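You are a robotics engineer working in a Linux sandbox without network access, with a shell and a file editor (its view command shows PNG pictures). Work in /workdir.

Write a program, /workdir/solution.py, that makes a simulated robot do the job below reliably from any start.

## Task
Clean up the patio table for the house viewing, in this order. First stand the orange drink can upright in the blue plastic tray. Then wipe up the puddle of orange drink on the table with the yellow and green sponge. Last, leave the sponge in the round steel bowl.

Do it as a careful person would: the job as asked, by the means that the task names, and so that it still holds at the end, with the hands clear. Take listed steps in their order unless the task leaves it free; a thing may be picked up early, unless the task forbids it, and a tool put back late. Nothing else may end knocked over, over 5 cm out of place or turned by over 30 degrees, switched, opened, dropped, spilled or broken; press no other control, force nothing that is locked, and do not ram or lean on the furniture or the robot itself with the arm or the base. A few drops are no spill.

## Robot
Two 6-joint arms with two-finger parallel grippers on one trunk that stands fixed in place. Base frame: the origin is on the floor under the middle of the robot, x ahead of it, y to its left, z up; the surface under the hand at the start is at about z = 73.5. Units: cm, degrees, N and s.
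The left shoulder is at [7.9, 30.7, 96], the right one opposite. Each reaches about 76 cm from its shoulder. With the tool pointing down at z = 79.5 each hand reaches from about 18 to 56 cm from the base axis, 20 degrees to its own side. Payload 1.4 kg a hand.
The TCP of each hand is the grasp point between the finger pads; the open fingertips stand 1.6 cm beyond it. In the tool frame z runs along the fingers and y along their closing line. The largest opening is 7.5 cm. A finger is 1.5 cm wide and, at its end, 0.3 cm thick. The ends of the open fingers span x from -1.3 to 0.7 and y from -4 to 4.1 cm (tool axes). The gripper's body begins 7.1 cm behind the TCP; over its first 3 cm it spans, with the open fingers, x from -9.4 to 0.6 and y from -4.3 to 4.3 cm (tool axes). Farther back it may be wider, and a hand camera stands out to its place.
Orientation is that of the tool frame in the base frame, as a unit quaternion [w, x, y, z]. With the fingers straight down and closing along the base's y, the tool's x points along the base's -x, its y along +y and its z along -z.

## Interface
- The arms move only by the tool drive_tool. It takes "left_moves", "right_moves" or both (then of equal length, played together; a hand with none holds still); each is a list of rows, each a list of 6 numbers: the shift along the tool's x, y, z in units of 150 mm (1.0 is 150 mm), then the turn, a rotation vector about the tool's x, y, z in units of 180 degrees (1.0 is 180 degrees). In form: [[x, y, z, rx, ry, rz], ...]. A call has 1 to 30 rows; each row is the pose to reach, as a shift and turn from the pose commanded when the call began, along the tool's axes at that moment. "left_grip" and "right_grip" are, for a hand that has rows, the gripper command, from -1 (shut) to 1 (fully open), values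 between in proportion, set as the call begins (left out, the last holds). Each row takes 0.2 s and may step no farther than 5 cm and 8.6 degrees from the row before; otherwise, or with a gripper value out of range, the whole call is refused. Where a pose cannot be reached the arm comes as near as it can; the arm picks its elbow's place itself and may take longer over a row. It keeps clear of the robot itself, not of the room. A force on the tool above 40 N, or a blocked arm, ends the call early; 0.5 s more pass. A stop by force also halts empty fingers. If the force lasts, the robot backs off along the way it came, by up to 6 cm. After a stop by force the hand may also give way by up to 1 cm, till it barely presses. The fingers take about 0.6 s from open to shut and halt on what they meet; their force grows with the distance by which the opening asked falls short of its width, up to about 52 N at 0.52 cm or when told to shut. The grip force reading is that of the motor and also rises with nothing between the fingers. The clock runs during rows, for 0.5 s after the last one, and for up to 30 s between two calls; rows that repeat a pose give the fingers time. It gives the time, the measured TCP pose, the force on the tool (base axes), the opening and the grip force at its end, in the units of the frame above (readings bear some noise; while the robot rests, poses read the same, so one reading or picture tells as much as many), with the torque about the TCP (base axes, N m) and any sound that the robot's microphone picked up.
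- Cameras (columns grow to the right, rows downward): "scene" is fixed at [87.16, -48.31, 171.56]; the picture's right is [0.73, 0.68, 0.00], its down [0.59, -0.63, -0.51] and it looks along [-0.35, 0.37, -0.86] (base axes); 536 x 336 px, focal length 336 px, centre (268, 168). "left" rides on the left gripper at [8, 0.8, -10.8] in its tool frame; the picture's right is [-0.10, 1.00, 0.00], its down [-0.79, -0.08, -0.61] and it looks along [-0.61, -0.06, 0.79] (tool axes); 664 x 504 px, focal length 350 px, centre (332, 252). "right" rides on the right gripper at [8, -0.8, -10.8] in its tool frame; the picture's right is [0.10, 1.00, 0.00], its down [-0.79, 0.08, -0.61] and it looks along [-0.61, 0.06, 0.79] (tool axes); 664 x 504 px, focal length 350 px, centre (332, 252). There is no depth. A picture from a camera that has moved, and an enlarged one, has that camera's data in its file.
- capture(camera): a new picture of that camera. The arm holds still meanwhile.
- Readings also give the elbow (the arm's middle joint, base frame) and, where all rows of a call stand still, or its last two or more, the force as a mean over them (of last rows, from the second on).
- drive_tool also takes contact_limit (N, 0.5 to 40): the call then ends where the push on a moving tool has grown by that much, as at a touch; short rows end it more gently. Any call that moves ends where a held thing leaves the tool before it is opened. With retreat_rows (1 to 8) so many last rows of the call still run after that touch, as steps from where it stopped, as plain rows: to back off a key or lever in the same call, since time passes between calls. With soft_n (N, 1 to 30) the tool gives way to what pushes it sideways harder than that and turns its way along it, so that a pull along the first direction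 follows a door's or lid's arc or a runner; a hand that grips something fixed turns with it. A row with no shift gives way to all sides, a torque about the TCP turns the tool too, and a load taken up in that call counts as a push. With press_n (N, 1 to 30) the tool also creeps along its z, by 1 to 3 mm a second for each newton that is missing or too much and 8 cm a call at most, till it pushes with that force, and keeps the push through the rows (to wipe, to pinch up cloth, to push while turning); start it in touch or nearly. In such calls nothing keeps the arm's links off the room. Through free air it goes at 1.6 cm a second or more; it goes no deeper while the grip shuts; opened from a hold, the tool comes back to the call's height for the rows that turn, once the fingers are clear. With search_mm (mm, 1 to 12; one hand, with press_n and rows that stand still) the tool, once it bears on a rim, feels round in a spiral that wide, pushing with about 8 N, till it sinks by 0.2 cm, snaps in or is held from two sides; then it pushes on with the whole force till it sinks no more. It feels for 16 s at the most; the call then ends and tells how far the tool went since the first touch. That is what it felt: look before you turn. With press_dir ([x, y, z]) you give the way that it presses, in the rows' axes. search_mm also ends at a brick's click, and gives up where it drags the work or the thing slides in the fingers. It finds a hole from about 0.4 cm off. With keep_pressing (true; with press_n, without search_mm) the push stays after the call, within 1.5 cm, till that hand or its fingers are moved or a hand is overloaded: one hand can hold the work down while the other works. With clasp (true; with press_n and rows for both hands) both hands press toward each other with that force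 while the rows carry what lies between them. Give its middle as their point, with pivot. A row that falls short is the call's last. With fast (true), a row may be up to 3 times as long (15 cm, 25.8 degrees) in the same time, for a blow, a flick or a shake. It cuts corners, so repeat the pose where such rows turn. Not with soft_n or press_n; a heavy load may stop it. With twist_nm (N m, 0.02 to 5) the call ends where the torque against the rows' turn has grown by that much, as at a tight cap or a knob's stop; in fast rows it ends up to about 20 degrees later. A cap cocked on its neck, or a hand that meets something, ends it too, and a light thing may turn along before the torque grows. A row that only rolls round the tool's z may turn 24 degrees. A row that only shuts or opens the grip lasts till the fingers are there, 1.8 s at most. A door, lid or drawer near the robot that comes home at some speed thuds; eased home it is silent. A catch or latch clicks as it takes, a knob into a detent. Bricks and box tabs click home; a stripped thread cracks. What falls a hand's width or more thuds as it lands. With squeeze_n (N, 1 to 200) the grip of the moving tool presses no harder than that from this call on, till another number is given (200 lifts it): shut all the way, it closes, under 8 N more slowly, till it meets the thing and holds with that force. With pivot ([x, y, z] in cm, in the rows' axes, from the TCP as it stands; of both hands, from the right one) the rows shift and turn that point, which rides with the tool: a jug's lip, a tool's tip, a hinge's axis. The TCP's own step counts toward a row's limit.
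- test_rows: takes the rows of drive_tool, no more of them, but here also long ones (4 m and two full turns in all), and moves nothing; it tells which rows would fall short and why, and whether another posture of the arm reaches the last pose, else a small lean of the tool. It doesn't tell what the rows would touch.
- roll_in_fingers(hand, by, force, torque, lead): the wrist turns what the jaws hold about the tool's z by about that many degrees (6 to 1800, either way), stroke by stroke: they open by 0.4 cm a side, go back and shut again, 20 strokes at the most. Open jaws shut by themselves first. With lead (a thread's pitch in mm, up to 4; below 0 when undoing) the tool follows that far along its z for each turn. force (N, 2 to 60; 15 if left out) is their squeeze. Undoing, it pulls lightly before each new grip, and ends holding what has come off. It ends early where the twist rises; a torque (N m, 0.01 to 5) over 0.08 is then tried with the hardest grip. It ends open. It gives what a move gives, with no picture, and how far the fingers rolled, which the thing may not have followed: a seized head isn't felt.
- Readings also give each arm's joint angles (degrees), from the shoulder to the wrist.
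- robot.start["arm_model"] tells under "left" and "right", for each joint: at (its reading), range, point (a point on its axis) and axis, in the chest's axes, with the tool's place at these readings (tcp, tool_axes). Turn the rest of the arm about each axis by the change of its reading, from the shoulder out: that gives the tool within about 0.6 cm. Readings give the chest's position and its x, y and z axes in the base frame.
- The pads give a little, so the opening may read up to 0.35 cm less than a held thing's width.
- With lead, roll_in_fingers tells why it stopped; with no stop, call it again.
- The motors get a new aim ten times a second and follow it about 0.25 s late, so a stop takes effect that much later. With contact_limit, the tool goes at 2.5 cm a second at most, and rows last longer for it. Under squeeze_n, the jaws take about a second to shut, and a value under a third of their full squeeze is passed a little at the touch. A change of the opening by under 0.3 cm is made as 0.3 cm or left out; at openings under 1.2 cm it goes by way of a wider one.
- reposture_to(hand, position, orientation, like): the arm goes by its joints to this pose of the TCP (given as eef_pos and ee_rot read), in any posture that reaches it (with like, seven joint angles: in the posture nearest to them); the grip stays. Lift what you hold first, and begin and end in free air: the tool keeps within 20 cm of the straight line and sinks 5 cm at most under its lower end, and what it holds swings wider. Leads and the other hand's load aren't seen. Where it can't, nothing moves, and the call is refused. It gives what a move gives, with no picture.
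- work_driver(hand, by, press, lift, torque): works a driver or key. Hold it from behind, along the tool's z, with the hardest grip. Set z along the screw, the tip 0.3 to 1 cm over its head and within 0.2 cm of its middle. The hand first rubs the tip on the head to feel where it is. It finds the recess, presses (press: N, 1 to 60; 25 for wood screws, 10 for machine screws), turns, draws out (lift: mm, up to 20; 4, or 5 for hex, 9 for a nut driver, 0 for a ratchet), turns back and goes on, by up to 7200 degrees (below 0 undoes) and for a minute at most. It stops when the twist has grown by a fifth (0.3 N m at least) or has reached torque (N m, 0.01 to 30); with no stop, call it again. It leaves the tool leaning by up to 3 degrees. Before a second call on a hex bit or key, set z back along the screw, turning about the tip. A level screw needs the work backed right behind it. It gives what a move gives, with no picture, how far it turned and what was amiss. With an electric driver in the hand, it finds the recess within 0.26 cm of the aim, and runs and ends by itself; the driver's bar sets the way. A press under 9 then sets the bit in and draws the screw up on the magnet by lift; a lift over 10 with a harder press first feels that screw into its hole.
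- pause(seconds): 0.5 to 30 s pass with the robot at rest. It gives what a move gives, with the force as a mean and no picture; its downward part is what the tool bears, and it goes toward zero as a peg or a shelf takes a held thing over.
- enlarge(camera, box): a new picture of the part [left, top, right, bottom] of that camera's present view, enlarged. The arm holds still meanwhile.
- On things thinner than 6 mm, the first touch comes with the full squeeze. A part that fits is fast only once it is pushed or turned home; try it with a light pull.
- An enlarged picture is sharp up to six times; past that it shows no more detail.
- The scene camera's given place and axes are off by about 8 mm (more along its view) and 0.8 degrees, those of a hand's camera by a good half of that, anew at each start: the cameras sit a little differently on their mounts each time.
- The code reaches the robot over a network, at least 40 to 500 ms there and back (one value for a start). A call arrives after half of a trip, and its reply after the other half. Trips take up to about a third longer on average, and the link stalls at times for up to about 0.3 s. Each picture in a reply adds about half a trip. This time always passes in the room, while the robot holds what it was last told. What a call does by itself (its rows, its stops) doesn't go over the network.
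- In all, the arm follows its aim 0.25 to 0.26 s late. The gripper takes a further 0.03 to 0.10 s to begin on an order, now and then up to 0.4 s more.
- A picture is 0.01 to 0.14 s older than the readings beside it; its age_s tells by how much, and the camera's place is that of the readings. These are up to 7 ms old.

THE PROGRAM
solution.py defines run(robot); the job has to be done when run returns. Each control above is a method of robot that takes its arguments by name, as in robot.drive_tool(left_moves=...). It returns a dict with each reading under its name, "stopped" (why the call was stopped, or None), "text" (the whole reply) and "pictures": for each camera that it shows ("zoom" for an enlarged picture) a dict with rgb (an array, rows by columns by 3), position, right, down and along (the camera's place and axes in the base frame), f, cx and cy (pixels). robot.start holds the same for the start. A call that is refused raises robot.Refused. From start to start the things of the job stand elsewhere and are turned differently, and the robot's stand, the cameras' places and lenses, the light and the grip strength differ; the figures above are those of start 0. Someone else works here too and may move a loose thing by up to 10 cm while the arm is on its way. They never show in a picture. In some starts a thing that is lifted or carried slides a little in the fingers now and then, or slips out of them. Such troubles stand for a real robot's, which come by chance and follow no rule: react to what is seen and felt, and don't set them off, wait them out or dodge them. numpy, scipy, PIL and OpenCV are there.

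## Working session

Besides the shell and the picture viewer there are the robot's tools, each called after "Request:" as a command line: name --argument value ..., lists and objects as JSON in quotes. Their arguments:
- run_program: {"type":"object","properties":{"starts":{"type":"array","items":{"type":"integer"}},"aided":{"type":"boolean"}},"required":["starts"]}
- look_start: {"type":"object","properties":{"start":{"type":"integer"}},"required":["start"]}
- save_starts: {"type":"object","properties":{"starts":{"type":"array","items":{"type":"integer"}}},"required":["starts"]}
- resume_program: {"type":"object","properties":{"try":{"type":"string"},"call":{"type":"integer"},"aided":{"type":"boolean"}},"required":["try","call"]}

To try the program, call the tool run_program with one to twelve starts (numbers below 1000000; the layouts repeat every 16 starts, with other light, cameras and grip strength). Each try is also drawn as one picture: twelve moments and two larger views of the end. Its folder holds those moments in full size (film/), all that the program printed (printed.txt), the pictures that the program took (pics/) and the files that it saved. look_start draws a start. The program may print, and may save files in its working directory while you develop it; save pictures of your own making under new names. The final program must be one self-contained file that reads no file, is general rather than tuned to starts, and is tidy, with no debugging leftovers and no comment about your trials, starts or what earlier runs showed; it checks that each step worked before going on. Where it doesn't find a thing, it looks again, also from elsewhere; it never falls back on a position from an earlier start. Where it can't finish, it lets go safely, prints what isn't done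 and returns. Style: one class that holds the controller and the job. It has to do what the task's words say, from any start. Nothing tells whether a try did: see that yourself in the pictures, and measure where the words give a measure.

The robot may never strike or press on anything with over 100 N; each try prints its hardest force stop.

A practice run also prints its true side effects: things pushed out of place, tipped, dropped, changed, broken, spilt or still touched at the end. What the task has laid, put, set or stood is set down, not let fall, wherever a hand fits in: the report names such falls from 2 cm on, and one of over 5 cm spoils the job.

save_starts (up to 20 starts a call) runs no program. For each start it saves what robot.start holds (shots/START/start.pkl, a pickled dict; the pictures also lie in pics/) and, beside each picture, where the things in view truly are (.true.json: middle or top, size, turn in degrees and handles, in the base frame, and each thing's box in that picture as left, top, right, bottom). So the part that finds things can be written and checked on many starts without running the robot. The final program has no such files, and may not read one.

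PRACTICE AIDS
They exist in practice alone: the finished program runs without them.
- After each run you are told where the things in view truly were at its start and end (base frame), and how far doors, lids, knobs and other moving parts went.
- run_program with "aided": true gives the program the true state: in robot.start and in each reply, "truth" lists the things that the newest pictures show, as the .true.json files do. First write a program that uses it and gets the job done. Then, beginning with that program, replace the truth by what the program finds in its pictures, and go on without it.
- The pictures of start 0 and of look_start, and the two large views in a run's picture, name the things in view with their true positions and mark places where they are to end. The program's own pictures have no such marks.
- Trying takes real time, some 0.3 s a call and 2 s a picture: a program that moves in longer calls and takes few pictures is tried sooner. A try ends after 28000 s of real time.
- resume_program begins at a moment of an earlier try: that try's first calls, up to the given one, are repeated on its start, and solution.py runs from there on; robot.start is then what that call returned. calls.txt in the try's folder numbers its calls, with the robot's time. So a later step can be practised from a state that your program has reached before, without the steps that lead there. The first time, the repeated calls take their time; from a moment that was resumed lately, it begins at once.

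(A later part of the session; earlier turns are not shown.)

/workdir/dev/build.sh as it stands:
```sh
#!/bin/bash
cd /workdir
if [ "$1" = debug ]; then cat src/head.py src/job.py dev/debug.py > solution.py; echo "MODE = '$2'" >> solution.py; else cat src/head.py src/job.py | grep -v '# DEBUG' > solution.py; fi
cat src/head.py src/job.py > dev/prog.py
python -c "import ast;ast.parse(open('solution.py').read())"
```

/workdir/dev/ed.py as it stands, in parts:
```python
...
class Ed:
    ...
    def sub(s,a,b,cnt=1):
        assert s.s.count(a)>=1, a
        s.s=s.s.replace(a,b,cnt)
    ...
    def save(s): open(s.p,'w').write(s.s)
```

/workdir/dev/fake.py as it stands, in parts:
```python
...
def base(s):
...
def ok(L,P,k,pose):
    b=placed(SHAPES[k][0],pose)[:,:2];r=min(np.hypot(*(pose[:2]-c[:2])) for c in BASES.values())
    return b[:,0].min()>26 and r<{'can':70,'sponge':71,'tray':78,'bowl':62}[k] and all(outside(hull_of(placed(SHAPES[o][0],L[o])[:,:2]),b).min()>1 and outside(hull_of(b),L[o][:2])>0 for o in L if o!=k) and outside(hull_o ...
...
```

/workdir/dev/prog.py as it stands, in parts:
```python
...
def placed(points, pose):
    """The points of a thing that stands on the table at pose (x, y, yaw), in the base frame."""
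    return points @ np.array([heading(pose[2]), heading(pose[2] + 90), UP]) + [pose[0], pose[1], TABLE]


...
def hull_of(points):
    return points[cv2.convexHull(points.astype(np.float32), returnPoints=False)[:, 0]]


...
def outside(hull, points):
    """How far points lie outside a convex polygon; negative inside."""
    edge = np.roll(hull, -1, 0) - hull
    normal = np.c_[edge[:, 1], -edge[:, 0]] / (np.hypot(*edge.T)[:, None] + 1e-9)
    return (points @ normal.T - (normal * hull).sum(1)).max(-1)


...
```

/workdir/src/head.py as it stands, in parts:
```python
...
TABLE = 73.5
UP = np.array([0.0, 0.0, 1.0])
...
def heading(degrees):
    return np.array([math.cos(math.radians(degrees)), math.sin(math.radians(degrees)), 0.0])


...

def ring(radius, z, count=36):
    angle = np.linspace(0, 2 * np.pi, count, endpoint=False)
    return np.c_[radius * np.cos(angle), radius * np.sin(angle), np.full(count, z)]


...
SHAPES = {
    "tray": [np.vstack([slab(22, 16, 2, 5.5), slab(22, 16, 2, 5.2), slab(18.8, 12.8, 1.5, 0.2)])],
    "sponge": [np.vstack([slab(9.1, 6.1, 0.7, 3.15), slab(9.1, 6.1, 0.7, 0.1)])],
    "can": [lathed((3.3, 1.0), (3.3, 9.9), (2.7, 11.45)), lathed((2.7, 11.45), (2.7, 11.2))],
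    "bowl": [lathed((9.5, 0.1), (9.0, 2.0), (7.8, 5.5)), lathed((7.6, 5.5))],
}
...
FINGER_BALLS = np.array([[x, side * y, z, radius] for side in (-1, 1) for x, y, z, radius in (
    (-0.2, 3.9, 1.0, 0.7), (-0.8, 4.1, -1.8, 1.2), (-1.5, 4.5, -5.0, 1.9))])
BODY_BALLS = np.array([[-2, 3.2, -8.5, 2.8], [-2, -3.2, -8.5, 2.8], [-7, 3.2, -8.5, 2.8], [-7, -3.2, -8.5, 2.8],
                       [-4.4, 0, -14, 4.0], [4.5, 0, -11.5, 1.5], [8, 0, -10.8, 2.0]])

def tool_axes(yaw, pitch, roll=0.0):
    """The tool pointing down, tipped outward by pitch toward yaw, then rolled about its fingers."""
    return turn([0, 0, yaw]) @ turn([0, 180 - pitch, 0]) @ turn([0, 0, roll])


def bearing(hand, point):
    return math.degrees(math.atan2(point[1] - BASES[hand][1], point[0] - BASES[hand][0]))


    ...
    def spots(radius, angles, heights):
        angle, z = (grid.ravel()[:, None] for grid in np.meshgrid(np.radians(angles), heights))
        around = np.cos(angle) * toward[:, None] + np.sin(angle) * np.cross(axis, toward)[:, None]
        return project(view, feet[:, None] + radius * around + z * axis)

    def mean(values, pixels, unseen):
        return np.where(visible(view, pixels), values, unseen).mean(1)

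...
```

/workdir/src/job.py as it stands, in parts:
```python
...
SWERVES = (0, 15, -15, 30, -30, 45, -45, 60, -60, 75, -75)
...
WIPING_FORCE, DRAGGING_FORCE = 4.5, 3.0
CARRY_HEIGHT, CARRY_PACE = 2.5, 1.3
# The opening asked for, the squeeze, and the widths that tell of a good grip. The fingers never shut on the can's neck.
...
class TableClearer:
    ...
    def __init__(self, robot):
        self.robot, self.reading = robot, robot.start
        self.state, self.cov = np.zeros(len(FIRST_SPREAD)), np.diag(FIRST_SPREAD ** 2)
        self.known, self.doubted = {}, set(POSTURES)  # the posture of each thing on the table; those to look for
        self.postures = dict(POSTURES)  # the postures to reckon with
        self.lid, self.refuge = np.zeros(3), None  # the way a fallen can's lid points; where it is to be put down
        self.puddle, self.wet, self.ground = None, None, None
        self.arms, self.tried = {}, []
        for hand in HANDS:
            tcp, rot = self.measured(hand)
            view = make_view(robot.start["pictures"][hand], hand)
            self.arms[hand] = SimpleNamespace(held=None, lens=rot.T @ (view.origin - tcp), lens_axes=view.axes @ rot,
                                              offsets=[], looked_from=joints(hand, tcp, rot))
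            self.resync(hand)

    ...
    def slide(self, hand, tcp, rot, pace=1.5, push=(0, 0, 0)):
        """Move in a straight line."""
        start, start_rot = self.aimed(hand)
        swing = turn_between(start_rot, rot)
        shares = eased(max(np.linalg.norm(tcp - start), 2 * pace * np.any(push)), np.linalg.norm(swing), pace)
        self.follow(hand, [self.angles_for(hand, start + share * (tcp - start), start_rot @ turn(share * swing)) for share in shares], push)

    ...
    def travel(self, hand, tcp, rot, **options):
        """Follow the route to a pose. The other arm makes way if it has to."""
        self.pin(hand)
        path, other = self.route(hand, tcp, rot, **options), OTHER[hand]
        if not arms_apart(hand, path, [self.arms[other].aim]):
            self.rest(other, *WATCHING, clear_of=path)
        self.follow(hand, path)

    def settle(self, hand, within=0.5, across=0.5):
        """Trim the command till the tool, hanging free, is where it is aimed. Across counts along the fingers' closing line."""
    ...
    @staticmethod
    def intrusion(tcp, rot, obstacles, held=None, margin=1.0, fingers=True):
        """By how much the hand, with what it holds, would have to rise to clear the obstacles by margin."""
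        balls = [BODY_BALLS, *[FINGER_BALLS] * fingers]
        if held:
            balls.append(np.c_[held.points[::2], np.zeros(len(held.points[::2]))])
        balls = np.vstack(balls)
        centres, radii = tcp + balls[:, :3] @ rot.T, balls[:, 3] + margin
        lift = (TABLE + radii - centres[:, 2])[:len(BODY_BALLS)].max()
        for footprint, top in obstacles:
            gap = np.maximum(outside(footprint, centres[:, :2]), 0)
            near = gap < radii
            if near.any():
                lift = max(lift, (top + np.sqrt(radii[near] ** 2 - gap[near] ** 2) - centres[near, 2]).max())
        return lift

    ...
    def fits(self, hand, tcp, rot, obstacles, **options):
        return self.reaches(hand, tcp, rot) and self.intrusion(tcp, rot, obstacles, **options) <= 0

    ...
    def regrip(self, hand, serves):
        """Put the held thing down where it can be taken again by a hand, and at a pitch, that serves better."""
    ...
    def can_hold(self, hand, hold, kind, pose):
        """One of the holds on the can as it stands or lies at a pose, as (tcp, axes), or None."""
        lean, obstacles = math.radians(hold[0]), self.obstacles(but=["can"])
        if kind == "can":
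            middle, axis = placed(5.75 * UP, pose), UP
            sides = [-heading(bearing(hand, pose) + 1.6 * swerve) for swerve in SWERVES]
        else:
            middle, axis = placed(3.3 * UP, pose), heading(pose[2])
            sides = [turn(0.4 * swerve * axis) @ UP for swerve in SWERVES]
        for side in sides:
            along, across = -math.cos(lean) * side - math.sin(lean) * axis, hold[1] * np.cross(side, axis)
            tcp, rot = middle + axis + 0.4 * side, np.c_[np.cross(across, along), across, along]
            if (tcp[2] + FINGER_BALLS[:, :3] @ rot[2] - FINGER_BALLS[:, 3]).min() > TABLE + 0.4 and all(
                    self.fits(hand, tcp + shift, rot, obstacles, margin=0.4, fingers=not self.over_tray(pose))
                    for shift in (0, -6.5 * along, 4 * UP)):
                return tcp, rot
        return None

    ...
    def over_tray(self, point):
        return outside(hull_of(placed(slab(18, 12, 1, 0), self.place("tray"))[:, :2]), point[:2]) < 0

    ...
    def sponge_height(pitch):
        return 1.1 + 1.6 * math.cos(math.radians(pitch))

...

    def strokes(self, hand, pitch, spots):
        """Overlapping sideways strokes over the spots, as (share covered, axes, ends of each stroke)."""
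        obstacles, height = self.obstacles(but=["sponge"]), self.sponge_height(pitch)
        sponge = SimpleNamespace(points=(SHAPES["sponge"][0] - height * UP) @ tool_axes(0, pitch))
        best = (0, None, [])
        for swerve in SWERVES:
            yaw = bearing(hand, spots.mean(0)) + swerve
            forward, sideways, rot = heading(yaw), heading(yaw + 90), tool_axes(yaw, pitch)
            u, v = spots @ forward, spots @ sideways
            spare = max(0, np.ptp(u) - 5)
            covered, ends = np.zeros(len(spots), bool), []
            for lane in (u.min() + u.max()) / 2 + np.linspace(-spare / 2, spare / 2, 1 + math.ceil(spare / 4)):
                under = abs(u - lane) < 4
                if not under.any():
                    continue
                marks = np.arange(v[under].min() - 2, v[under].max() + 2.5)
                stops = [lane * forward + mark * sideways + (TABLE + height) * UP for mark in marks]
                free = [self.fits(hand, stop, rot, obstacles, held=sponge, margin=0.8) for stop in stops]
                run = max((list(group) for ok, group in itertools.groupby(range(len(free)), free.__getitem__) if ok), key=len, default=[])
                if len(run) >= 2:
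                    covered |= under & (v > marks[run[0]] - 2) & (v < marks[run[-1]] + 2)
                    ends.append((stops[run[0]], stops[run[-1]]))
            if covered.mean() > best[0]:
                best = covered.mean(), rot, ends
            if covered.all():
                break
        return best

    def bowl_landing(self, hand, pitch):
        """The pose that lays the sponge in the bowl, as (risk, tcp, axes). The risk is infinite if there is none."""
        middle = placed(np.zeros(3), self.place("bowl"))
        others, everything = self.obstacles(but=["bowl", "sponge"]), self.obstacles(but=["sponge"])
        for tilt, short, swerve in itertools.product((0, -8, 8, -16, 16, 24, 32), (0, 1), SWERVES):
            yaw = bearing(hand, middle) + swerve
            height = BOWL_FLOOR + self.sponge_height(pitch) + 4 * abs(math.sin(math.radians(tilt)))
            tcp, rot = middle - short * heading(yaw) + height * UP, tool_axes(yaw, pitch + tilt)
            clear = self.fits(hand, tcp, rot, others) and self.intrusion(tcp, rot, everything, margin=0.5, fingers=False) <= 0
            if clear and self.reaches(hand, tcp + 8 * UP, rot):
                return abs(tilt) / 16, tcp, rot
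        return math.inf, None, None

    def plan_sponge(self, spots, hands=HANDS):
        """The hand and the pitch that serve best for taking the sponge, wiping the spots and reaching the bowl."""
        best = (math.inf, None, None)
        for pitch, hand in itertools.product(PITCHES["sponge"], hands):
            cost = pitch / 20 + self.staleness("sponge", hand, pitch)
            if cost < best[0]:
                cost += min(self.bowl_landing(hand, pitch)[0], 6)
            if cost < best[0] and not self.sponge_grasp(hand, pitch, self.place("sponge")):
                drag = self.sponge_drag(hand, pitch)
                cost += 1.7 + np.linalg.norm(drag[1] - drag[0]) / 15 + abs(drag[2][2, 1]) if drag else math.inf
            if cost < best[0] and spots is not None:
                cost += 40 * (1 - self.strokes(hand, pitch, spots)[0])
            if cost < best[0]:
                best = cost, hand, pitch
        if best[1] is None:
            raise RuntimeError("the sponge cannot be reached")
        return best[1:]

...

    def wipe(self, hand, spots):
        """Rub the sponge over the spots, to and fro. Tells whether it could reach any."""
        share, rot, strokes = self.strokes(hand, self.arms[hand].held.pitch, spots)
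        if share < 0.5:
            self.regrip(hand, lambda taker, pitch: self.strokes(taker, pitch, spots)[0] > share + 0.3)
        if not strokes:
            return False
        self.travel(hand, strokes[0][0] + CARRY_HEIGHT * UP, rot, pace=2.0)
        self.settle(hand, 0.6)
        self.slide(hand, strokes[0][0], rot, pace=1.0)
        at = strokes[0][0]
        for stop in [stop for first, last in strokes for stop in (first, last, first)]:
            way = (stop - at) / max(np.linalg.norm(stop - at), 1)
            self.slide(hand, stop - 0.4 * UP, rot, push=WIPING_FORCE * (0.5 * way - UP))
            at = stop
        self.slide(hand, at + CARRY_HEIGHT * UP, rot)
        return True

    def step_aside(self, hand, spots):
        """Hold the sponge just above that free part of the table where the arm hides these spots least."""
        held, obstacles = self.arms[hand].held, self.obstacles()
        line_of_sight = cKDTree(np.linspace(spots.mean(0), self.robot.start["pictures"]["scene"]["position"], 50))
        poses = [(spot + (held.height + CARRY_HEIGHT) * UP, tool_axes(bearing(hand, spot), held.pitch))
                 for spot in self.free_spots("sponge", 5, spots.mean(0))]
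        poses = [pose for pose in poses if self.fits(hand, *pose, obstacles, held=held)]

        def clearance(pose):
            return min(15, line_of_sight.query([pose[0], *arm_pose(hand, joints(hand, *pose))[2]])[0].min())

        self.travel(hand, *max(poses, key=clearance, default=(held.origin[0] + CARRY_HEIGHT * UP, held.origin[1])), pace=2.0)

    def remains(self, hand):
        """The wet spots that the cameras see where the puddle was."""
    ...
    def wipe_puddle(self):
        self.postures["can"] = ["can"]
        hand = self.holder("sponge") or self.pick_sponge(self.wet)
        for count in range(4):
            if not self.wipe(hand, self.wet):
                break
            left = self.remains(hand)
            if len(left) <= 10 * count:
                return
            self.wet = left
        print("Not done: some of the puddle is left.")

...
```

```bash
cd /workdir/dev; cp ../src/job.py job_v4.py; cp ../src/head.py head_v4.py; cat ed.py; cat > e_.py <<'E'
from ed import Ed
e=Ed('../src/job.py')
e.sub('''held=None, margin=1.0, fingers=True):''','''held=None, margin=1.0, fingers=FINGER_BALLS):''')
e.sub('''        balls = [BODY_BALLS, *[FINGER_BALLS] * fingers]
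''','''        balls = [BODY_BALLS, fingers]
''')
e.sub('''        for side in sides:
            along, across''','''        fingers = NO_BALLS if self.over_tray(pose) else FINGER_BALLS
        for side in sides:
            along, across''')
e.sub('''            if (tcp[2] + FINGER_BALLS[:, :3] @ rot[2] - FINGER_BALLS[:, 3]).min() > TABLE + 0.4 and all(
                    self.fits(hand, tcp + shift, rot, obstacles, margin=0.4, fingers=not self.over_tray(pose))
                    for shift in (0, -6.5 * along, 4 * UP)):
''','''            lowest = (tcp[2] + FINGER_BALLS[:, :3] @ rot[2] - FINGER_BALLS[:, 3]).min()
            if lowest > TABLE + 0.4 and all(self.fits(hand, tcp + shift, rot, obstacles, margin=0.4, fingers=fingers)
                                            for shift in (0, -6.5 * along, 4 * UP)):
''')
e.sub('margin=0.5, fingers=False)','margin=0.5, fingers=NO_BALLS)')
s=e.s
a=s.index('    def strokes(');b=s.index('    def bowl_landing(')
e.s=s[:a]+'''    def sponge_fits(self, hand, pitch, tcp, rot, obstacles):
        sponge = SimpleNamespace(points=(SHAPES["sponge"][0] - self.sponge_height(pitch) * UP) @ tool_axes(0, pitch))
        return self.fits(hand, tcp, rot, obstacles, held=sponge, margin=0.8, fingers=FINGER_BALLS * [1, 0.7, 1, 1])

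    def strokes(self, hand, pitch, spots, snug=0.0):
        """Overlapping sideways strokes over the spots, to and fro, as (share covered, axes, stops).

        Snug strokes get at what lies right beside the other things: these count as smaller by that share.
        """
        obstacles = [(base - snug * (base - base.mean(0)), top) for base, top in self.obstacles(but=["sponge"])]
        level, best = (TABLE + self.sponge_height(pitch)) * UP, (0, None, [])
        for swerve in SWERVES:
            yaw = bearing(hand, spots.mean(0)) + swerve
            forward, sideways, rot = heading(yaw), heading(yaw + 90), tool_axes(yaw, pitch)
            u, v = spots @ forward, spots @ sideways
            spare = max(0, np.ptp(u) - 5)
            lanes = (u.min() + u.max()) / 2 + np.linspace(-spare / 2, spare / 2, 1 + math.ceil(spare / 4))
            covered, stops = np.zeros(len(spots), bool), []
            for shift, lane in itertools.product((0, -1, 1, -2, 2, -3, 3, -4, 4) if snug else [0], lanes):
                under = (abs(u - lane - shift) < 4) & ~(covered & bool(shift))
                marks = np.arange(v[under].min() - 2, v[under].max() + 2.5) if under.any() else []
                row = [(lane + shift) * forward + mark * sideways + level for mark in marks]
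                run = longest_run([self.sponge_fits(hand, pitch, stop, rot, obstacles) for stop in row])
                if len(run) >= 2:
                    wiped = under & (v > marks[run[0]] - 2) & (v < marks[run[-1]] + 2)
                    covered |= wiped
                    stops += [row[run[0]], row[run[-1]], row[run[0]]] * wiped.any()
            if covered.mean() > best[0]:
                best = covered.mean(), rot, stops
            if covered.all():
                break
        return best

'''+s[b:]
s=e.s
a=s.index('    def wipe(');b=s.index('    def step_aside(')
e.s=s[:a]+'''    def wipe(self, hand, spots, snug):
        """Rub the sponge over the spots, coming down and lifting off clear of the things. Tells whether it reached any."""
        pitch, obstacles = self.arms[hand].held.pitch, self.obstacles()
        share, rot, stops = self.strokes(hand, pitch, spots, snug)
        if share < 0.5 and snug != SNUGNESS[1]:
            self.regrip(hand, lambda taker, other: self.strokes(taker, other, spots, snug)[0] > share + 0.3)
        if not stops:
            return False

        def clear_near(stop):
            nearby = (stop + way * heading(yaw) for way in range(5) for yaw in range(0, 360, 45))
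            return next((tcp for tcp in nearby if self.sponge_fits(hand, pitch, tcp, rot, obstacles)), stop)

        stops = [clear_near(stops[0]), *stops, clear_near(stops[-1])]
        self.travel(hand, stops[0] + CARRY_HEIGHT * UP, rot, pace=2.0)
        self.settle(hand, 0.6)
        self.slide(hand, stops[0], rot, pace=1.0)
        for at, stop in zip(stops[:1] + stops, stops):
            way = (stop - at) / max(np.linalg.norm(stop - at), 1)
            self.slide(hand, stop - 0.4 * UP, rot, push=WIPING_FORCE * (0.5 * way - UP))
        self.slide(hand, stops[-1] + CARRY_HEIGHT * UP, rot)
        return True

'''+s[b:]
e.sub('''        for count in range(4):
            if not self.wipe(hand, self.wet):
                break
            left = self.remains(hand)
            if len(left) <= 10 * count:
                return
            self.wet = left
''','''        for count, snug in enumerate(SNUGNESS):
            if self.wipe(hand, self.wet, snug):
                left = self.remains(hand)
                if len(left) <= 10 * count:
                    return
                self.wet = left
''')
e.sub('''CARRY_HEIGHT, CARRY_PACE''','''SNUGNESS = (0, 0.07, 0.14, 0.2)  # of the passes over the puddle in turn
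CARRY_HEIGHT, CARRY_PACE''')
e.save()
h=Ed('../src/head.py')
h.sub('''

def tool_axes(''','''NO_BALLS = np.zeros((0, 4))


def tool_axes(''')
h.sub('''def ring(''','''def longest_run(flags):
    """The indices of the longest unbroken run of true flags."""
    runs = (list(group) for flag, group in itertools.groupby(range(len(flags)), flags.__getitem__) if flag)
    return max(runs, key=len, default=[])


def ring(''')
h.save()
E
python e_.py; bash build.sh debug; grep -n -B3 -A3 "^NO_BALLS" ../src/head.py; sed -n 1,60p fake.py
```

```text
import re
class Ed:
    def __init__(s,p): s.p=p; s.s=open(p).read()
    def sub(s,a,b,cnt=1):
        assert s.s.count(a)>=1, a
        s.s=s.s.replace(a,b,cnt)
    def _find(s,name):
        m=re.search(r'^    (@staticmethod\n    )?def '+name+r'\(self.*?(?=^    def \w+\(self|^    @static|^    # ---|^def |\Z)',s.s,re.S|re.M) or re.search(r'^    @staticmethod\n    def '+name+r'\(.*?(?=^    def \w+\(self|^    @static|^    # ---|^def |\Z)',s.s,re.S|re.M); assert m,name
        return m
    def func(s,name,new):
        m=s._find(name); s.s=s.s[:m.start()]+(new.strip('\n')+'\n\n' if new else '')+s.s[m.end():]
    def after(s,name,new):
        m=s._find(name); s.s=s.s[:m.end()]+new.strip('\n')+'\n\n'+s.s[m.end():]
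    def top(s,name,new):
        m=re.search(r'^def '+name+r'\(.*?(?=^def |^# |^[A-Za-z]|\Z)',s.s,re.S|re.M); assert m,name
        s.s=s.s[:m.start()]+(new.strip('\n')+'\n\n\n' if new else '')+s.s[m.end():]
    def save(s): open(s.p,'w').write(s.s)
113-    (-0.2, 3.9, 1.0, 0.7), (-0.8, 4.1, -1.8, 1.2), (-1.5, 4.5, -5.0, 1.9))])
114-BODY_BALLS = np.array([[-2, 3.2, -8.5, 2.8], [-2, -3.2, -8.5, 2.8], [-7, 3.2, -8.5, 2.8], [-7, -3.2, -8.5, 2.8],
115-                       [-4.4, 0, -14, 4.0], [4.5, 0, -11.5, 1.5], [8, 0, -10.8, 2.0]])
116:NO_BALLS = np.zeros((0, 4))
117-
118-
119-def tool_axes(yaw, pitch, roll=0.0):
# kinematic dry run of the whole logic on perturbed / random layouts: fake.py N mode
from plan import *
from multiprocessing import Pool
import io,contextlib,traceback,pickle,os
START=load(0)
class Fake(TableClearer):
    def __init__(s,L,puddle,moves,rng):
        super().__init__(SimpleNamespace(start=START,Refused=ValueError,reposture_to=lambda **k:s.reading,pause=lambda **k:s.reading))
        s.reading={k:v for k,v in START.items() if k!='pictures'};s.T={k:v.copy() for k,v in L.items()};s.P=puddle;s.moves=moves;s.log=[];s.calls=0;s.rows=0;s.post={k:k for k in L};s.inhand={};s.wetleft=puddle
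    def send(s,hand,poses,**o):
        s.calls+=1;s.rows+=len(poses);s.arms[hand].command=poses[-1];a=s.arms[hand]
        t,r,_=arm_pose(hand,a.aim);q=Rotation.from_matrix(r).as_quat();s.reading[hand+'_eef_pos']=t;s.reading[hand+'_ee_rot']=np.roll(q,1)
        if hand+'_grip' in o:
            w=(o[hand+'_grip']+1)*3.75;near=[k for k in ('can','sponge') if np.linalg.norm(s.T[k][:2]-t[:2])<(1.5 if s.post[k]!='fallen can' else 5)]
            if (w==0 or abs(w-5.6)<.01) and near: s.reading[hand+'_grip_width']={'can':6.4,'sponge':5}[near[0]];s.reading[hand+'_grasp_force']=5;s.inhand[hand]=near[0]
            else:
                if hand in s.inhand: k=s.inhand.pop(hand);s.T[k]=s.place(k).copy();s.post[k]=s.known.get(k,k)
                s.reading[hand+'_grip_width']=w;s.reading[hand+'_grasp_force']=0
    def follow(s,hand,path,push=(0,0,0)):
        a=s.arms[hand];who='/'.join(f.name for f in traceback.extract_stack()[-5:-1])
        path=np.array(path);over=np.maximum(path-JOINT_LIMITS[1],JOINT_LIMITS[0]-path).max(0)
        if over.max()>0: s.log.append(f'limit q{over.argmax()+1} {over.max():.0f} {who}')
        if not 'route' in who and len(path)>1 and abs(np.diff(np.vstack([a.aim,path]),axis=0)).max()>25: s.log.append(f'jump {who}')
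        mine=np.vstack([skeleton(hand,q) for q in path]);d=cKDTree(mine).query(skeleton(OTHER[hand],s.arms[OTHER[hand]].aim))[0].min()
        if d<14: s.log.append(f'arms {d:.0f} {who}')
        if min(np.linalg.norm((t+r@BODY_BALLS[-1,:3]-BASES[hand])[:2]) for t,r,_ in (arm_pose(hand,q) for q in path))<9.5: s.log.append(f'body {who}')
        super().follow(hand,path,push)
    def check_seat(s,h): pass
    def view(s,h): return 0
    def set_down(s,hand,tcp,rot): s.slide(hand,tcp,rot);return 0
    def look(s,camera,things=tuple(POSTURES),around=None):
        v=SimpleNamespace(found=set())
        for k in things:
            if not s.holder(k): s.state[SLOTS[k]]=s.T[k];s.known[k]=s.post[k];v.found.add(k)
        s.doubted-=v.found;return v
    def approach(s,hand,thing,*a):
        if thing in s.moves: s.T[thing]=s.moves.pop(thing)
        return super().approach(hand,thing,*a)
    def drag_sponge(s,hand,pitch): super().drag_sponge(hand,pitch);s.T['sponge']=s.place('sponge').copy()
    def note_puddle(s,view): s.puddle=s.wet=s.P
    def wipe(s,hand,spots):
        if not super().wipe(hand,spots): return False
        _,rot,st=s.strokes(hand,s.arms[hand].held.pitch,spots);f=np.cross(rot[:,1],UP);w=s.wetleft
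        for a,b in st:
            v=(w-a)@rot[:,1];w=w[~((abs((w-a)@f)<4.3)&(v>-2.4)&(v<np.linalg.norm(b-a)+2.4))]
        s.wetleft=w;return True
    def remains(s,hand): s.rest(OTHER[hand],*WATCHING);s.step_aside(hand,s.puddle);return s.wetleft
    def sponge_is_in_bowl(s,hand): s.inspect(hand,s.place('bowl'),5,4,22);return np.linalg.norm((s.T['sponge']-s.T['bowl'])[:2])<4
def base(s):
    f=f'/tmp/lay{s}.pkl'
    if not os.path.exists(f):
        for q in (s+16,s):
            j=job_for(q);v=j.look('scene');L={k:v for k,v in layout(s).items() if k in POSTURES}
            for k in POSTURES: j.state[SLOTS[k]]=L[k];j.known[k]=k
            j.doubted=set();j.note_puddle(v)
            if j.puddle is not None: break
        pickle.dump((L,j.puddle),open(f,'wb'))
    return pickle.load(open(f,'rb'))
def ok(L,P,k,pose):
    b=placed(SHAPES[k][0],pose)[:,:2];r=min(np.hypot(*(pose[:2]-c[:2])) for c in BASES.values())
```

```bash
cd /workdir/dev; cat > e_.py <<'E'
from ed import Ed
e=Ed('../src/job.py')
e.sub('''SNUGNESS = (0, 0.07, 0.14, 0.2)  # of the passes over the puddle in turn
''','')
e.sub('''        self.puddle, self.wet, self.ground = None, None, None
''','''        self.puddle, self.wet, self.passes = None, None, 0  # the puddle, what is left of it, the passes over it so far
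        self.ground = None
''')
e.sub('def strokes(self, hand, pitch, spots, snug=0.0):','def strokes(self, hand, pitch, spots):')
e.sub('''        Snug strokes get at what lies right beside the other things: these count as smaller by that share.
        """
        obstacles = [(base - snug * (base - base.mean(0)), top) for''','''        Each pass goes nearer to the other things than the last, to get at what lies right beside them.
        """
        obstacles = [(base - 0.07 * self.passes * (base - base.mean(0)), top) for''')
e.sub('if snug else [0]','if self.passes else [0]')
e.sub('def wipe(self, hand, spots, snug):','def wipe(self, hand, spots):')
e.sub('self.strokes(hand, pitch, spots, snug)','self.strokes(hand, pitch, spots)')
e.sub('if share < 0.5 and snug != SNUGNESS[1]:','if share < 0.5:')
e.sub('self.strokes(taker, other, spots, snug)','self.strokes(taker, other, spots)')
e.sub('''        for count, snug in enumerate(SNUGNESS):
            if self.wipe(hand, self.wet, snug):
                left = self.remains(hand)
                if len(left) <= 10 * count:
                    return
                self.wet = left
''','''        while self.passes < 4:
            if self.wipe(hand, self.wet):
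                self.wet = self.remains(hand)
            if len(self.wet) <= 10 * self.passes:
                return
            self.passes += 1
''')
e.save()
f=Ed('fake.py')
f.sub("for a,b in st:","for a,b in zip(st[::3],st[1::3]):")
f.save()
E
python e_.py; bash build.sh debug; sed -n 60,120p fake.py
```

```text
    b=placed(SHAPES[k][0],pose)[:,:2];r=min(np.hypot(*(pose[:2]-c[:2])) for c in BASES.values())
    return b[:,0].min()>26 and r<{'can':70,'sponge':71,'tray':78,'bowl':62}[k] and all(outside(hull_of(placed(SHAPES[o][0],L[o])[:,:2]),b).min()>1 and outside(hull_of(b),L[o][:2])>0 for o in L if o!=k) and outside(hull_of(b),P[:,:2]).min()>0
def one(a):
    s,i,mode=a;rng=np.random.default_rng([s,i]);L,P=base(s);moves={}
    if mode=='shuffle':
        P=P+np.r_[rng.uniform(-6,4),rng.uniform(-15,15),0]
        for _ in range(2):
          for k in L:
            for _ in range(200):
                p=L[k]+np.r_[rng.uniform(-9,9),rng.uniform(-15,15),rng.uniform(-90,90)]
                if ok(L,P,k,p): L[k]=p;break
    else:
        for k in ('can','sponge'):
            for _ in range(50):
                p=L[k]+heading(rng.uniform(0,360))*rng.uniform(5,10)+[0,0,rng.uniform(-20,20)]
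                if ok(L,P,k,p): moves[k]=p;break
    desc=f"{s}.{i} "+' '.join(f'{k[:3]}{moves.get(k,L[k]).round().astype(int).tolist()}' for k in L).replace(', ',',')+f' pud{P.mean(0)[:2].round().astype(int).tolist()}'
    j=Fake(L,P,moves,rng);o=io.StringIO();t=time.time()
    try:
        with contextlib.redirect_stdout(o): j.run()
    except Exception: o.write('CRASH '+traceback.format_exc()[-400:])
    msgs=[l.split(': ',1)[-1] if not l.startswith('Not') else l for l in o.getvalue().split('\n') if l and 'has been moved' not in l]
    return desc,list(dict.fromkeys(msgs+j.log)),time.time()-t,j.calls
if __name__=='__main__':
    for s in range(16): base(s)
    A=[(s,i,sys.argv[2]) for s in range(16) for i in range(int(sys.argv[1]))] if len(sys.argv)<4 else [(*map(int,a.split('.')),sys.argv[2]) for a in sys.argv[3:]]
    with Pool(2) as p: R=p.map(one,A,1)
    for d,m,t,c in R:
        if m: print(d,f'{t:.0f}s',' | '.join(m)[:330])
    print(len(R),'runs',sum(any(x.startswith(('Not','CRASH')) for x in m) for d,m,t,c in R),'failed')
```

```bash
cd /workdir/dev; cat > e_.py <<'E'
from ed import Ed
f=Ed('fake.py')
f.sub('''    else:
        for k in ('can','sponge'):''','''    elif mode in ('tray','bowl'):
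        for _ in range(3000):
            p=L[mode]+heading(rng.uniform(0,360))*rng.uniform(3,12)+[0,0,rng.uniform(-10,10)]
            gap=outside(hull_of(placed(SHAPES[mode][0],p)[:,:2]),P[:,:2]).min()
            if 0<gap<1.5 and ok(L,P,mode,p): L[mode]=p;break
        else: return '',[],0,0
    else:
        for k in ('can','sponge'):''')
f.sub('''    return desc,list(dict.fromkeys(msgs+j.log))''','''    if j.passes: msgs.append(f'passes {j.passes} left {len(j.wetleft)/16:.1f}')
    return desc,list(dict.fromkeys(msgs+j.log))''')
f.save()
E
python e_.py; export OMP_NUM_THREADS=1; time timeout 280 python fake.py 3 tray | cut -c1-250; time timeout 280 python fake.py 2 bowl | cut -c1-250
```

```text
0.0 can[62,9,50] tra[70,-24,-123] spo[48,-30,84] bow[36,-10,-129] pud[56, -16] 0s CRASH y", line 1346, in plan_sponge |     cost += 40 * (1 - self.strokes(hand, pitch, spots)[0]) |                       ~~~~~~~~~~~~^^^^^^^^^^^^^^^^^^^^ |   File "/wor
0.1 can[62,9,50] tra[72,-21,-122] spo[48,-30,84] bow[36,-10,-129] pud[56, -16] 0s CRASH y", line 1346, in plan_sponge |     cost += 40 * (1 - self.strokes(hand, pitch, spots)[0]) |                       ~~~~~~~~~~~~^^^^^^^^^^^^^^^^^^^^ |   File "/wor
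0.2 can[62,9,50] tra[73,-21,-141] spo[48,-30,84] bow[36,-10,-129] pud[56, -16] 0s CRASH y", line 1346, in plan_sponge |     cost += 40 * (1 - self.strokes(hand, pitch, spots)[0]) |                       ~~~~~~~~~~~~^^^^^^^^^^^^^^^^^^^^ |   File "/wor
1.0 can[55,6,35] tra[69,4,104] spo[63,-24,156] bow[42,-26,180] pud[57, -9] 0s CRASH y", line 1346, in plan_sponge |     cost += 40 * (1 - self.strokes(hand, pitch, spots)[0]) |                       ~~~~~~~~~~~~^^^^^^^^^^^^^^^^^^^^ |   File "/workdir
1.1 can[55,6,35] tra[64,8,116] spo[63,-24,156] bow[42,-26,180] pud[57, -9] 0s CRASH y", line 1346, in plan_sponge |     cost += 40 * (1 - self.strokes(hand, pitch, spots)[0]) |                       ~~~~~~~~~~~~^^^^^^^^^^^^^^^^^^^^ |   File "/workdir
1.2 can[55,6,35] tra[68,6,108] spo[63,-24,156] bow[42,-26,180] pud[57, -9] 0s CRASH y", line 1346, in plan_sponge |     cost += 40 * (1 - self.strokes(hand, pitch, spots)[0]) |                       ~~~~~~~~~~~~^^^^^^^^^^^^^^^^^^^^ |   File "/workdir
2.0 can[41,10,-93] tra[57,29,-74] spo[72,13,147] bow[62,-10,-135] pud[61, 12] 0s CRASH y", line 1346, in plan_sponge |     cost += 40 * (1 - self.strokes(hand, pitch, spots)[0]) |                       ~~~~~~~~~~~~^^^^^^^^^^^^^^^^^^^^ |   File "/work
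2.1 can[41,10,-93] tra[63,30,-85] spo[72,13,147] bow[62,-10,-135] pud[61, 12] 0s CRASH y", line 1346, in plan_sponge |     cost += 40 * (1 - self.strokes(hand, pitch, spots)[0]) |                       ~~~~~~~~~~~~^^^^^^^^^^^^^^^^^^^^ |   File "/work
2.2 can[41,10,-93] tra[71,29,-80] spo[72,13,147] bow[62,-10,-135] pud[61, 12] 0s CRASH y", line 1346, in plan_sponge |     cost += 40 * (1 - self.strokes(hand, pitch, spots)[0]) |                       ~~~~~~~~~~~~^^^^^^^^^^^^^^^^^^^^ |   File "/work
3.0 can[51,1,4] tra[75,-21,-35] spo[56,-37,-6] bow[36,-12,54] pud[57, -18] 1s CRASH y", line 1346, in plan_sponge |     cost += 40 * (1 - self.strokes(hand, pitch, spots)[0]) |                       ~~~~~~~~~~~~^^^^^^^^^^^^^^^^^^^^ |   File "/workdir
3.1 can[51,1,4] tra[76,-21,-32] spo[56,-37,-6] bow[36,-12,54] pud[57, -18] 1s CRASH y", line 1346, in plan_sponge |     cost += 40 * (1 - self.strokes(hand, pitch, spots)[0]) |                       ~~~~~~~~~~~~^^^^^^^^^^^^^^^^^^^^ |   File "/workdir
3.2 can[51,1,4] tra[76,-20,-39] spo[56,-37,-6] bow[36,-12,54] pud[57, -18] 1s CRASH y", line 1346, in plan_sponge |     cost += 40 * (1 - self.strokes(hand, pitch, spots)[0]) |                       ~~~~~~~~~~~~^^^^^^^^^^^^^^^^^^^^ |   File "/workdir
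5.0 can[42,30,-179] tra[69,26,5] spo[68,2,157] bow[56,-10,-133] pud[60, 12] 0s CRASH y", line 1346, in plan_sponge |     cost += 40 * (1 - self.strokes(hand, pitch, spots)[0]) |                       ~~~~~~~~~~~~^^^^^^^^^^^^^^^^^^^^ |   File "/workdi
5.1 can[42,30,-179] tra[67,27,9] spo[68,2,157] bow[56,-10,-133] pud[60, 12] 0s CRASH y", line 1346, in plan_sponge |     cost += 40 * (1 - self.strokes(hand, pitch, spots)[0]) |                       ~~~~~~~~~~~~^^^^^^^^^^^^^^^^^^^^ |   File "/workdi
5.2 can[42,30,-179] tra[72,25,-3] spo[68,2,157] bow[56,-10,-133] pud[60, 12] 0s CRASH y", line 1346, in plan_sponge |     cost += 40 * (1 - self.strokes(hand, pitch, spots)[0]) |                       ~~~~~~~~~~~~^^^^^^^^^^^^^^^^^^^^ |   File "/workd
7.0 can[37,32,-43] tra[59,45,55] spo[74,27,140] bow[48,5,54] pud[52, 27] 0s CRASH y", line 1346, in plan_sponge |     cost += 40 * (1 - self.strokes(hand, pitch, spots)[0]) |                       ~~~~~~~~~~~~^^^^^^^^^^^^^^^^^^^^ |   File "/workdir/d
7.1 can[37,32,-43] tra[53,46,64] spo[74,27,140] bow[48,5,54] pud[52, 27] 0s CRASH y", line 1346, in plan_sponge |     cost += 40 * (1 - self.strokes(hand, pitch, spots)[0]) |                       ~~~~~~~~~~~~^^^^^^^^^^^^^^^^^^^^ |   File "/workdir/d
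7.2 can[37,32,-43] tra[54,45,57] spo[74,27,140] bow[48,5,54] pud[52, 27] 0s CRASH y", line 1346, in plan_sponge |     cost += 40 * (1 - self.strokes(hand, pitch, spots)[0]) |                       ~~~~~~~~~~~~^^^^^^^^^^^^^^^^^^^^ |   File "/workdir/d
9.0 can[48,15,11] tra[61,7,73] spo[64,-15,45] bow[37,-26,180] pud[52, -8] 0s CRASH y", line 1346, in plan_sponge |     cost += 40 * (1 - self.strokes(hand, pitch, spots)[0]) |                       ~~~~~~~~~~~~^^^^^^^^^^^^^^^^^^^^ |   File "/workdir/
9.1 can[48,15,11] tra[67,3,73] spo[64,-15,45] bow[37,-26,180] pud[52, -8] 0s CRASH y", line 1346, in plan_sponge |     cost += 40 * (1 - self.strokes(hand, pitch, spots)[0]) |                       ~~~~~~~~~~~~^^^^^^^^^^^^^^^^^^^^ |   File "/workdir/
9.2 can[48,15,11] tra[64,6,77] spo[64,-15,45] bow[37,-26,180] pud[52, -8] 0s CRASH y", line 1346, in plan_sponge |     cost += 40 * (1 - self.strokes(hand, pitch, spots)[0]) |                       ~~~~~~~~~~~~^^^^^^^^^^^^^^^^^^^^ |   File "/workdir/
10.0 can[50,6,151] tra[70,-8,140] spo[68,-31,101] bow[38,-31,77] pud[57, -15] 0s CRASH y", line 1346, in plan_sponge |     cost += 40 * (1 - self.strokes(hand, pitch, spots)[0]) |                       ~~~~~~~~~~~~^^^^^^^^^^^^^^^^^^^^ |   File "/work
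10.1 can[50,6,151] tra[76,-13,153] spo[68,-31,101] bow[38,-31,77] pud[57, -15] 1s CRASH y", line 1346, in plan_sponge |     cost += 40 * (1 - self.strokes(hand, pitch, spots)[0]) |                       ~~~~~~~~~~~~^^^^^^^^^^^^^^^^^^^^ |   File "/wor
10.2 can[50,6,151] tra[75,-14,138] spo[68,-31,101] bow[38,-31,77] pud[57, -15] 1s CRASH y", line 1346, in plan_sponge |     cost += 40 * (1 - self.strokes(hand, pitch, spots)[0]) |                       ~~~~~~~~~~~~^^^^^^^^^^^^^^^^^^^^ |   File "/wor
13.0 can[48,15,58] tra[74,-12,-124] spo[59,-23,177] bow[42,-31,180] pud[57, -12] 1s CRASH y", line 1346, in plan_sponge |     cost += 40 * (1 - self.strokes(hand, pitch, spots)[0]) |                       ~~~~~~~~~~~~^^^^^^^^^^^^^^^^^^^^ |   File "/w
13.1 can[48,15,58] tra[72,-2,-114] spo[59,-23,177] bow[42,-31,180] pud[57, -12] 1s CRASH y", line 1346, in plan_sponge |     cost += 40 * (1 - self.strokes(hand, pitch, spots)[0]) |                       ~~~~~~~~~~~~^^^^^^^^^^^^^^^^^^^^ |   File "/wo
13.2 can[48,15,58] tra[66,3,-119] spo[59,-23,177] bow[42,-31,180] pud[57, -12] 0s CRASH y", line 1346, in plan_sponge |     cost += 40 * (1 - self.strokes(hand, pitch, spots)[0]) |                       ~~~~~~~~~~~~^^^^^^^^^^^^^^^^^^^^ |   File "/wor
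14.0 can[61,3,85] tra[74,-14,107] spo[76,-39,15] bow[42,-34,90] pud[61, -21] 1s CRASH y", line 1346, in plan_sponge |     cost += 40 * (1 - self.strokes(hand, pitch, spots)[0]) |                       ~~~~~~~~~~~~^^^^^^^^^^^^^^^^^^^^ |   File "/workd
14.1 can[61,3,85] tra[76,-17,94] spo[76,-39,15] bow[42,-34,90] pud[61, -21] 1s CRASH y", line 1346, in plan_sponge |     cost += 40 * (1 - self.strokes(hand, pitch, spots)[0]) |                       ~~~~~~~~~~~~^^^^^^^^^^^^^^^^^^^^ |   File "/workdi
14.2 can[61,3,85] tra[75,-22,88] spo[76,-39,15] bow[42,-34,90] pud[61, -21] 1s CRASH y", line 1346, in plan_sponge |     cost += 40 * (1 - self.strokes(hand, pitch, spots)[0]) |                       ~~~~~~~~~~~~^^^^^^^^^^^^^^^^^^^^ |   File "/workdi
15.0 can[38,35,144] tra[56,38,48] spo[72,13,47] bow[46,2,-42] pud[52, 19] 0s CRASH y", line 1346, in plan_sponge |     cost += 40 * (1 - self.strokes(hand, pitch, spots)[0]) |                       ~~~~~~~~~~~~^^^^^^^^^^^^^^^^^^^^ |   File "/workdir/
15.1 can[38,35,144] tra[54,38,48] spo[72,13,47] bow[46,2,-42] pud[52, 19] 0s CRASH y", line 1346, in plan_sponge |     cost += 40 * (1 - self.strokes(hand, pitch, spots)[0]) |                       ~~~~~~~~~~~~^^^^^^^^^^^^^^^^^^^^ |   File "/workdir/
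15.2 can[38,35,144] tra[55,38,59] spo[72,13,47] bow[46,2,-42] pud[52, 19] 0s CRASH y", line 1346, in plan_sponge |     cost += 40 * (1 - self.strokes(hand, pitch, spots)[0]) |                       ~~~~~~~~~~~~^^^^^^^^^^^^^^^^^^^^ |   File "/workdir/
48 runs 33 failed
0.0 can[62,9,50] tra[80,-25,-132] spo[48,-30,84] bow[45,-5,-123] pud[56, -16] 1s CRASH y", line 1346, in plan_sponge |     cost += 40 * (1 - self.strokes(hand, pitch, spots)[0]) |                       ~~~~~~~~~~~~^^^^^^^^^^^^^^^^^^^^ |   File "/work
0.1 can[62,9,50] tra[80,-25,-132] spo[48,-30,84] bow[41,-9,-134] pud[56, -16] 1s CRASH y", line 1346, in plan_sponge |     cost += 40 * (1 - self.strokes(hand, pitch, spots)[0]) |                       ~~~~~~~~~~~~^^^^^^^^^^^^^^^^^^^^ |   File "/work
1.0 can[55,6,35] tra[75,10,113] spo[63,-24,156] bow[44,-17,186] pud[57, -9] 1s CRASH y", line 1346, in plan_sponge |     cost += 40 * (1 - self.strokes(hand, pitch, spots)[0]) |                       ~~~~~~~~~~~~^^^^^^^^^^^^^^^^^^^^ |   File "/workdi
1.1 can[55,6,35] tra[75,10,113] spo[63,-24,156] bow[47,-21,180] pud[57, -9] 1s CRASH y", line 1346, in plan_sponge |     cost += 40 * (1 - self.strokes(hand, pitch, spots)[0]) |                       ~~~~~~~~~~~~^^^^^^^^^^^^^^^^^^^^ |   File "/workdi
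2.0 can[41,10,-93] tra[65,37,-78] spo[72,13,147] bow[58,-3,-141] pud[61, 12] 0s CRASH y", line 1346, in plan_sponge |     cost += 40 * (1 - self.strokes(hand, pitch, spots)[0]) |                       ~~~~~~~~~~~~^^^^^^^^^^^^^^^^^^^^ |   File "/workd
2.1 can[41,10,-93] tra[65,37,-78] spo[72,13,147] bow[54,-1,-144] pud[61, 12] 0s CRASH y", line 1346, in plan_sponge |     cost += 40 * (1 - self.strokes(hand, pitch, spots)[0]) |                       ~~~~~~~~~~~~^^^^^^^^^^^^^^^^^^^^ |   File "/workd
3.0 can[51,1,4] tra[83,-24,-40] spo[56,-37,-6] bow[41,-13,57] pud[57, -18] 1s CRASH y", line 1346, in plan_sponge |     cost += 40 * (1 - self.strokes(hand, pitch, spots)[0]) |                       ~~~~~~~~~~~~^^^^^^^^^^^^^^^^^^^^ |   File "/workdir
3.1 can[51,1,4] tra[83,-24,-40] spo[56,-37,-6] bow[41,-17,59] pud[57, -18] 1s CRASH y", line 1346, in plan_sponge |     cost += 40 * (1 - self.strokes(hand, pitch, spots)[0]) |                       ~~~~~~~~~~~~^^^^^^^^^^^^^^^^^^^^ |   File "/workdir
4.0 can[51,5,64] tra[78,6,18] spo[67,-27,19] bow[36,-18,105] pud[52, -13] 1s CRASH y", line 1346, in plan_sponge |     cost += 40 * (1 - self.strokes(hand, pitch, spots)[0]) |                       ~~~~~~~~~~~~^^^^^^^^^^^^^^^^^^^^ |   File "/workdir/
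4.1 can[51,5,64] tra[78,6,18] spo[67,-27,19] bow[39,-23,90] pud[52, -13] 1s CRASH y", line 1346, in plan_sponge |     cost += 40 * (1 - self.strokes(hand, pitch, spots)[0]) |                       ~~~~~~~~~~~~^^^^^^^^^^^^^^^^^^^^ |   File "/workdir/d
5.0 can[42,30,-179] tra[66,34,5] spo[68,2,157] bow[50,-1,-125] pud[60, 12] 0s CRASH y", line 1346, in plan_sponge |     cost += 40 * (1 - self.strokes(hand, pitch, spots)[0]) |                       ~~~~~~~~~~~~^^^^^^^^^^^^^^^^^^^^ |   File "/workdir
5.1 can[42,30,-179] tra[66,34,5] spo[68,2,157] bow[52,-2,-133] pud[60, 12] 0s CRASH y", line 1346, in plan_sponge |     cost += 40 * (1 - self.strokes(hand, pitch, spots)[0]) |                       ~~~~~~~~~~~~^^^^^^^^^^^^^^^^^^^^ |   File "/workdir
6.0 can[51,4,-105] tra[66,17,95] spo[54,-26,152] bow[36,-14,174] pud[49, -7] 0s CRASH y", line 1346, in plan_sponge |     cost += 40 * (1 - self.strokes(hand, pitch, spots)[0]) |                       ~~~~~~~~~~~~^^^^^^^^^^^^^^^^^^^^ |   File "/workd
6.1 can[51,4,-105] tra[66,17,95] spo[54,-26,152] bow[39,-17,171] pud[49, -7] 0s CRASH y", line 1346, in plan_sponge |     cost += 40 * (1 - self.strokes(hand, pitch, spots)[0]) |                       ~~~~~~~~~~~~^^^^^^^^^^^^^^^^^^^^ |   File "/workd
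7.0 can[37,32,-43] tra[58,56,61] spo[74,27,140] bow[49,11,61] pud[52, 27] 0s CRASH y", line 1346, in plan_sponge |     cost += 40 * (1 - self.strokes(hand, pitch, spots)[0]) |                       ~~~~~~~~~~~~^^^^^^^^^^^^^^^^^^^^ |   File "/workdir/
7.1 can[37,32,-43] tra[58,56,61] spo[74,27,140] bow[52,11,54] pud[52, 27] 0s CRASH y", line 1346, in plan_sponge |     cost += 40 * (1 - self.strokes(hand, pitch, spots)[0]) |                       ~~~~~~~~~~~~^^^^^^^^^^^^^^^^^^^^ |   File "/workdir/
8.0 can[50,12,-89] tra[76,8,143] spo[68,-32,58] bow[43,-22,183] pud[58, -14] 1s CRASH y", line 1346, in plan_sponge |     cost += 40 * (1 - self.strokes(hand, pitch, spots)[0]) |                       ~~~~~~~~~~~~^^^^^^^^^^^^^^^^^^^^ |   File "/workd
8.1 can[50,12,-89] tra[76,8,143] spo[68,-32,58] bow[45,-25,181] pud[58, -14] 1s CRASH y", line 1346, in plan_sponge |     cost += 40 * (1 - self.strokes(hand, pitch, spots)[0]) |                       ~~~~~~~~~~~~^^^^^^^^^^^^^^^^^^^^ |   File "/workd
9.0 can[48,15,11] tra[68,10,69] spo[64,-15,45] bow[41,-21,177] pud[52, -8] 0s CRASH y", line 1346, in plan_sponge |     cost += 40 * (1 - self.strokes(hand, pitch, spots)[0]) |                       ~~~~~~~~~~~~^^^^^^^^^^^^^^^^^^^^ |   File "/workdir
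9.1 can[48,15,11] tra[68,10,69] spo[64,-15,45] bow[37,-16,189] pud[52, -8] 0s CRASH y", line 1346, in plan_sponge |     cost += 40 * (1 - self.strokes(hand, pitch, spots)[0]) |                       ~~~~~~~~~~~~^^^^^^^^^^^^^^^^^^^^ |   File "/workdir
10.0 can[50,6,151] tra[76,-7,144] spo[68,-31,101] bow[48,-28,72] pud[57, -15] 1s CRASH y", line 1346, in plan_sponge |     cost += 40 * (1 - self.strokes(hand, pitch, spots)[0]) |                       ~~~~~~~~~~~~^^^^^^^^^^^^^^^^^^^^ |   File "/work
10.1 can[50,6,151] tra[76,-7,144] spo[68,-31,101] bow[44,-23,84] pud[57, -15] 1s CRASH y", line 1346, in plan_sponge |     cost += 40 * (1 - self.strokes(hand, pitch, spots)[0]) |                       ~~~~~~~~~~~~^^^^^^^^^^^^^^^^^^^^ |   File "/work
11.0 can[52,3,58] tra[72,6,135] spo[56,-35,3] bow[42,-26,182] pud[51, -13] 1s CRASH y", line 1346, in plan_sponge |     cost += 40 * (1 - self.strokes(hand, pitch, spots)[0]) |                       ~~~~~~~~~~~~^^^^^^^^^^^^^^^^^^^^ |   File "/workdir
11.1 can[52,3,58] tra[72,6,135] spo[56,-35,3] bow[39,-23,189] pud[51, -13] 1s CRASH y", line 1346, in plan_sponge |     cost += 40 * (1 - self.strokes(hand, pitch, spots)[0]) |                       ~~~~~~~~~~~~^^^^^^^^^^^^^^^^^^^^ |   File "/workdir
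12.0 can[51,17,-82] tra[75,15,-10] spo[54,-22,125] bow[38,-22,185] pud[50, -11] 1s CRASH y", line 1346, in plan_sponge |     cost += 40 * (1 - self.strokes(hand, pitch, spots)[0]) |                       ~~~~~~~~~~~~^^^^^^^^^^^^^^^^^^^^ |   File "/wo
12.1 can[51,17,-82] tra[75,15,-10] spo[54,-22,125] bow[36,-20,189] pud[50, -11] 1s CRASH y", line 1346, in plan_sponge |     cost += 40 * (1 - self.strokes(hand, pitch, spots)[0]) |                       ~~~~~~~~~~~~^^^^^^^^^^^^^^^^^^^^ |   File "/wo
13.1 can[48,15,58] tra[75,0,-115] spo[59,-23,177] bow[44,-19,177] pud[57, -12] 1s CRASH y", line 1346, in plan_sponge |     cost += 40 * (1 - self.strokes(hand, pitch, spots)[0]) |                       ~~~~~~~~~~~~^^^^^^^^^^^^^^^^^^^^ |   File "/wor
14.0 can[61,3,85] tra[82,-16,97] spo[76,-39,15] bow[48,-30,87] pud[61, -21] 1s CRASH y", line 1346, in plan_sponge |     cost += 40 * (1 - self.strokes(hand, pitch, spots)[0]) |                       ~~~~~~~~~~~~^^^^^^^^^^^^^^^^^^^^ |   File "/workdi
14.1 can[61,3,85] tra[82,-16,97] spo[76,-39,15] bow[46,-25,98] pud[61, -21] 1s CRASH y", line 1346, in plan_sponge |     cost += 40 * (1 - self.strokes(hand, pitch, spots)[0]) |                       ~~~~~~~~~~~~^^^^^^^^^^^^^^^^^^^^ |   File "/workdi
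15.0 can[38,35,144] tra[54,50,58] spo[72,13,47] bow[44,5,-37] pud[52, 19] 0s CRASH y", line 1346, in plan_sponge |     cost += 40 * (1 - self.strokes(hand, pitch, spots)[0]) |                       ~~~~~~~~~~~~^^^^^^^^^^^^^^^^^^^^ |   File "/workdir/
15.1 can[38,35,144] tra[54,50,58] spo[72,13,47] bow[43,5,-36] pud[52, 19] 0s CRASH y", line 1346, in plan_sponge |     cost += 40 * (1 - self.strokes(hand, pitch, spots)[0]) |                       ~~~~~~~~~~~~^^^^^^^^^^^^^^^^^^^^ |   File "/workdir/
32 runs 31 failed
real	0m11.046s
user	0m20.872s
sys	0m0.320s

real	0m12.142s
user	0m22.902s
sys	0m0.316s
```

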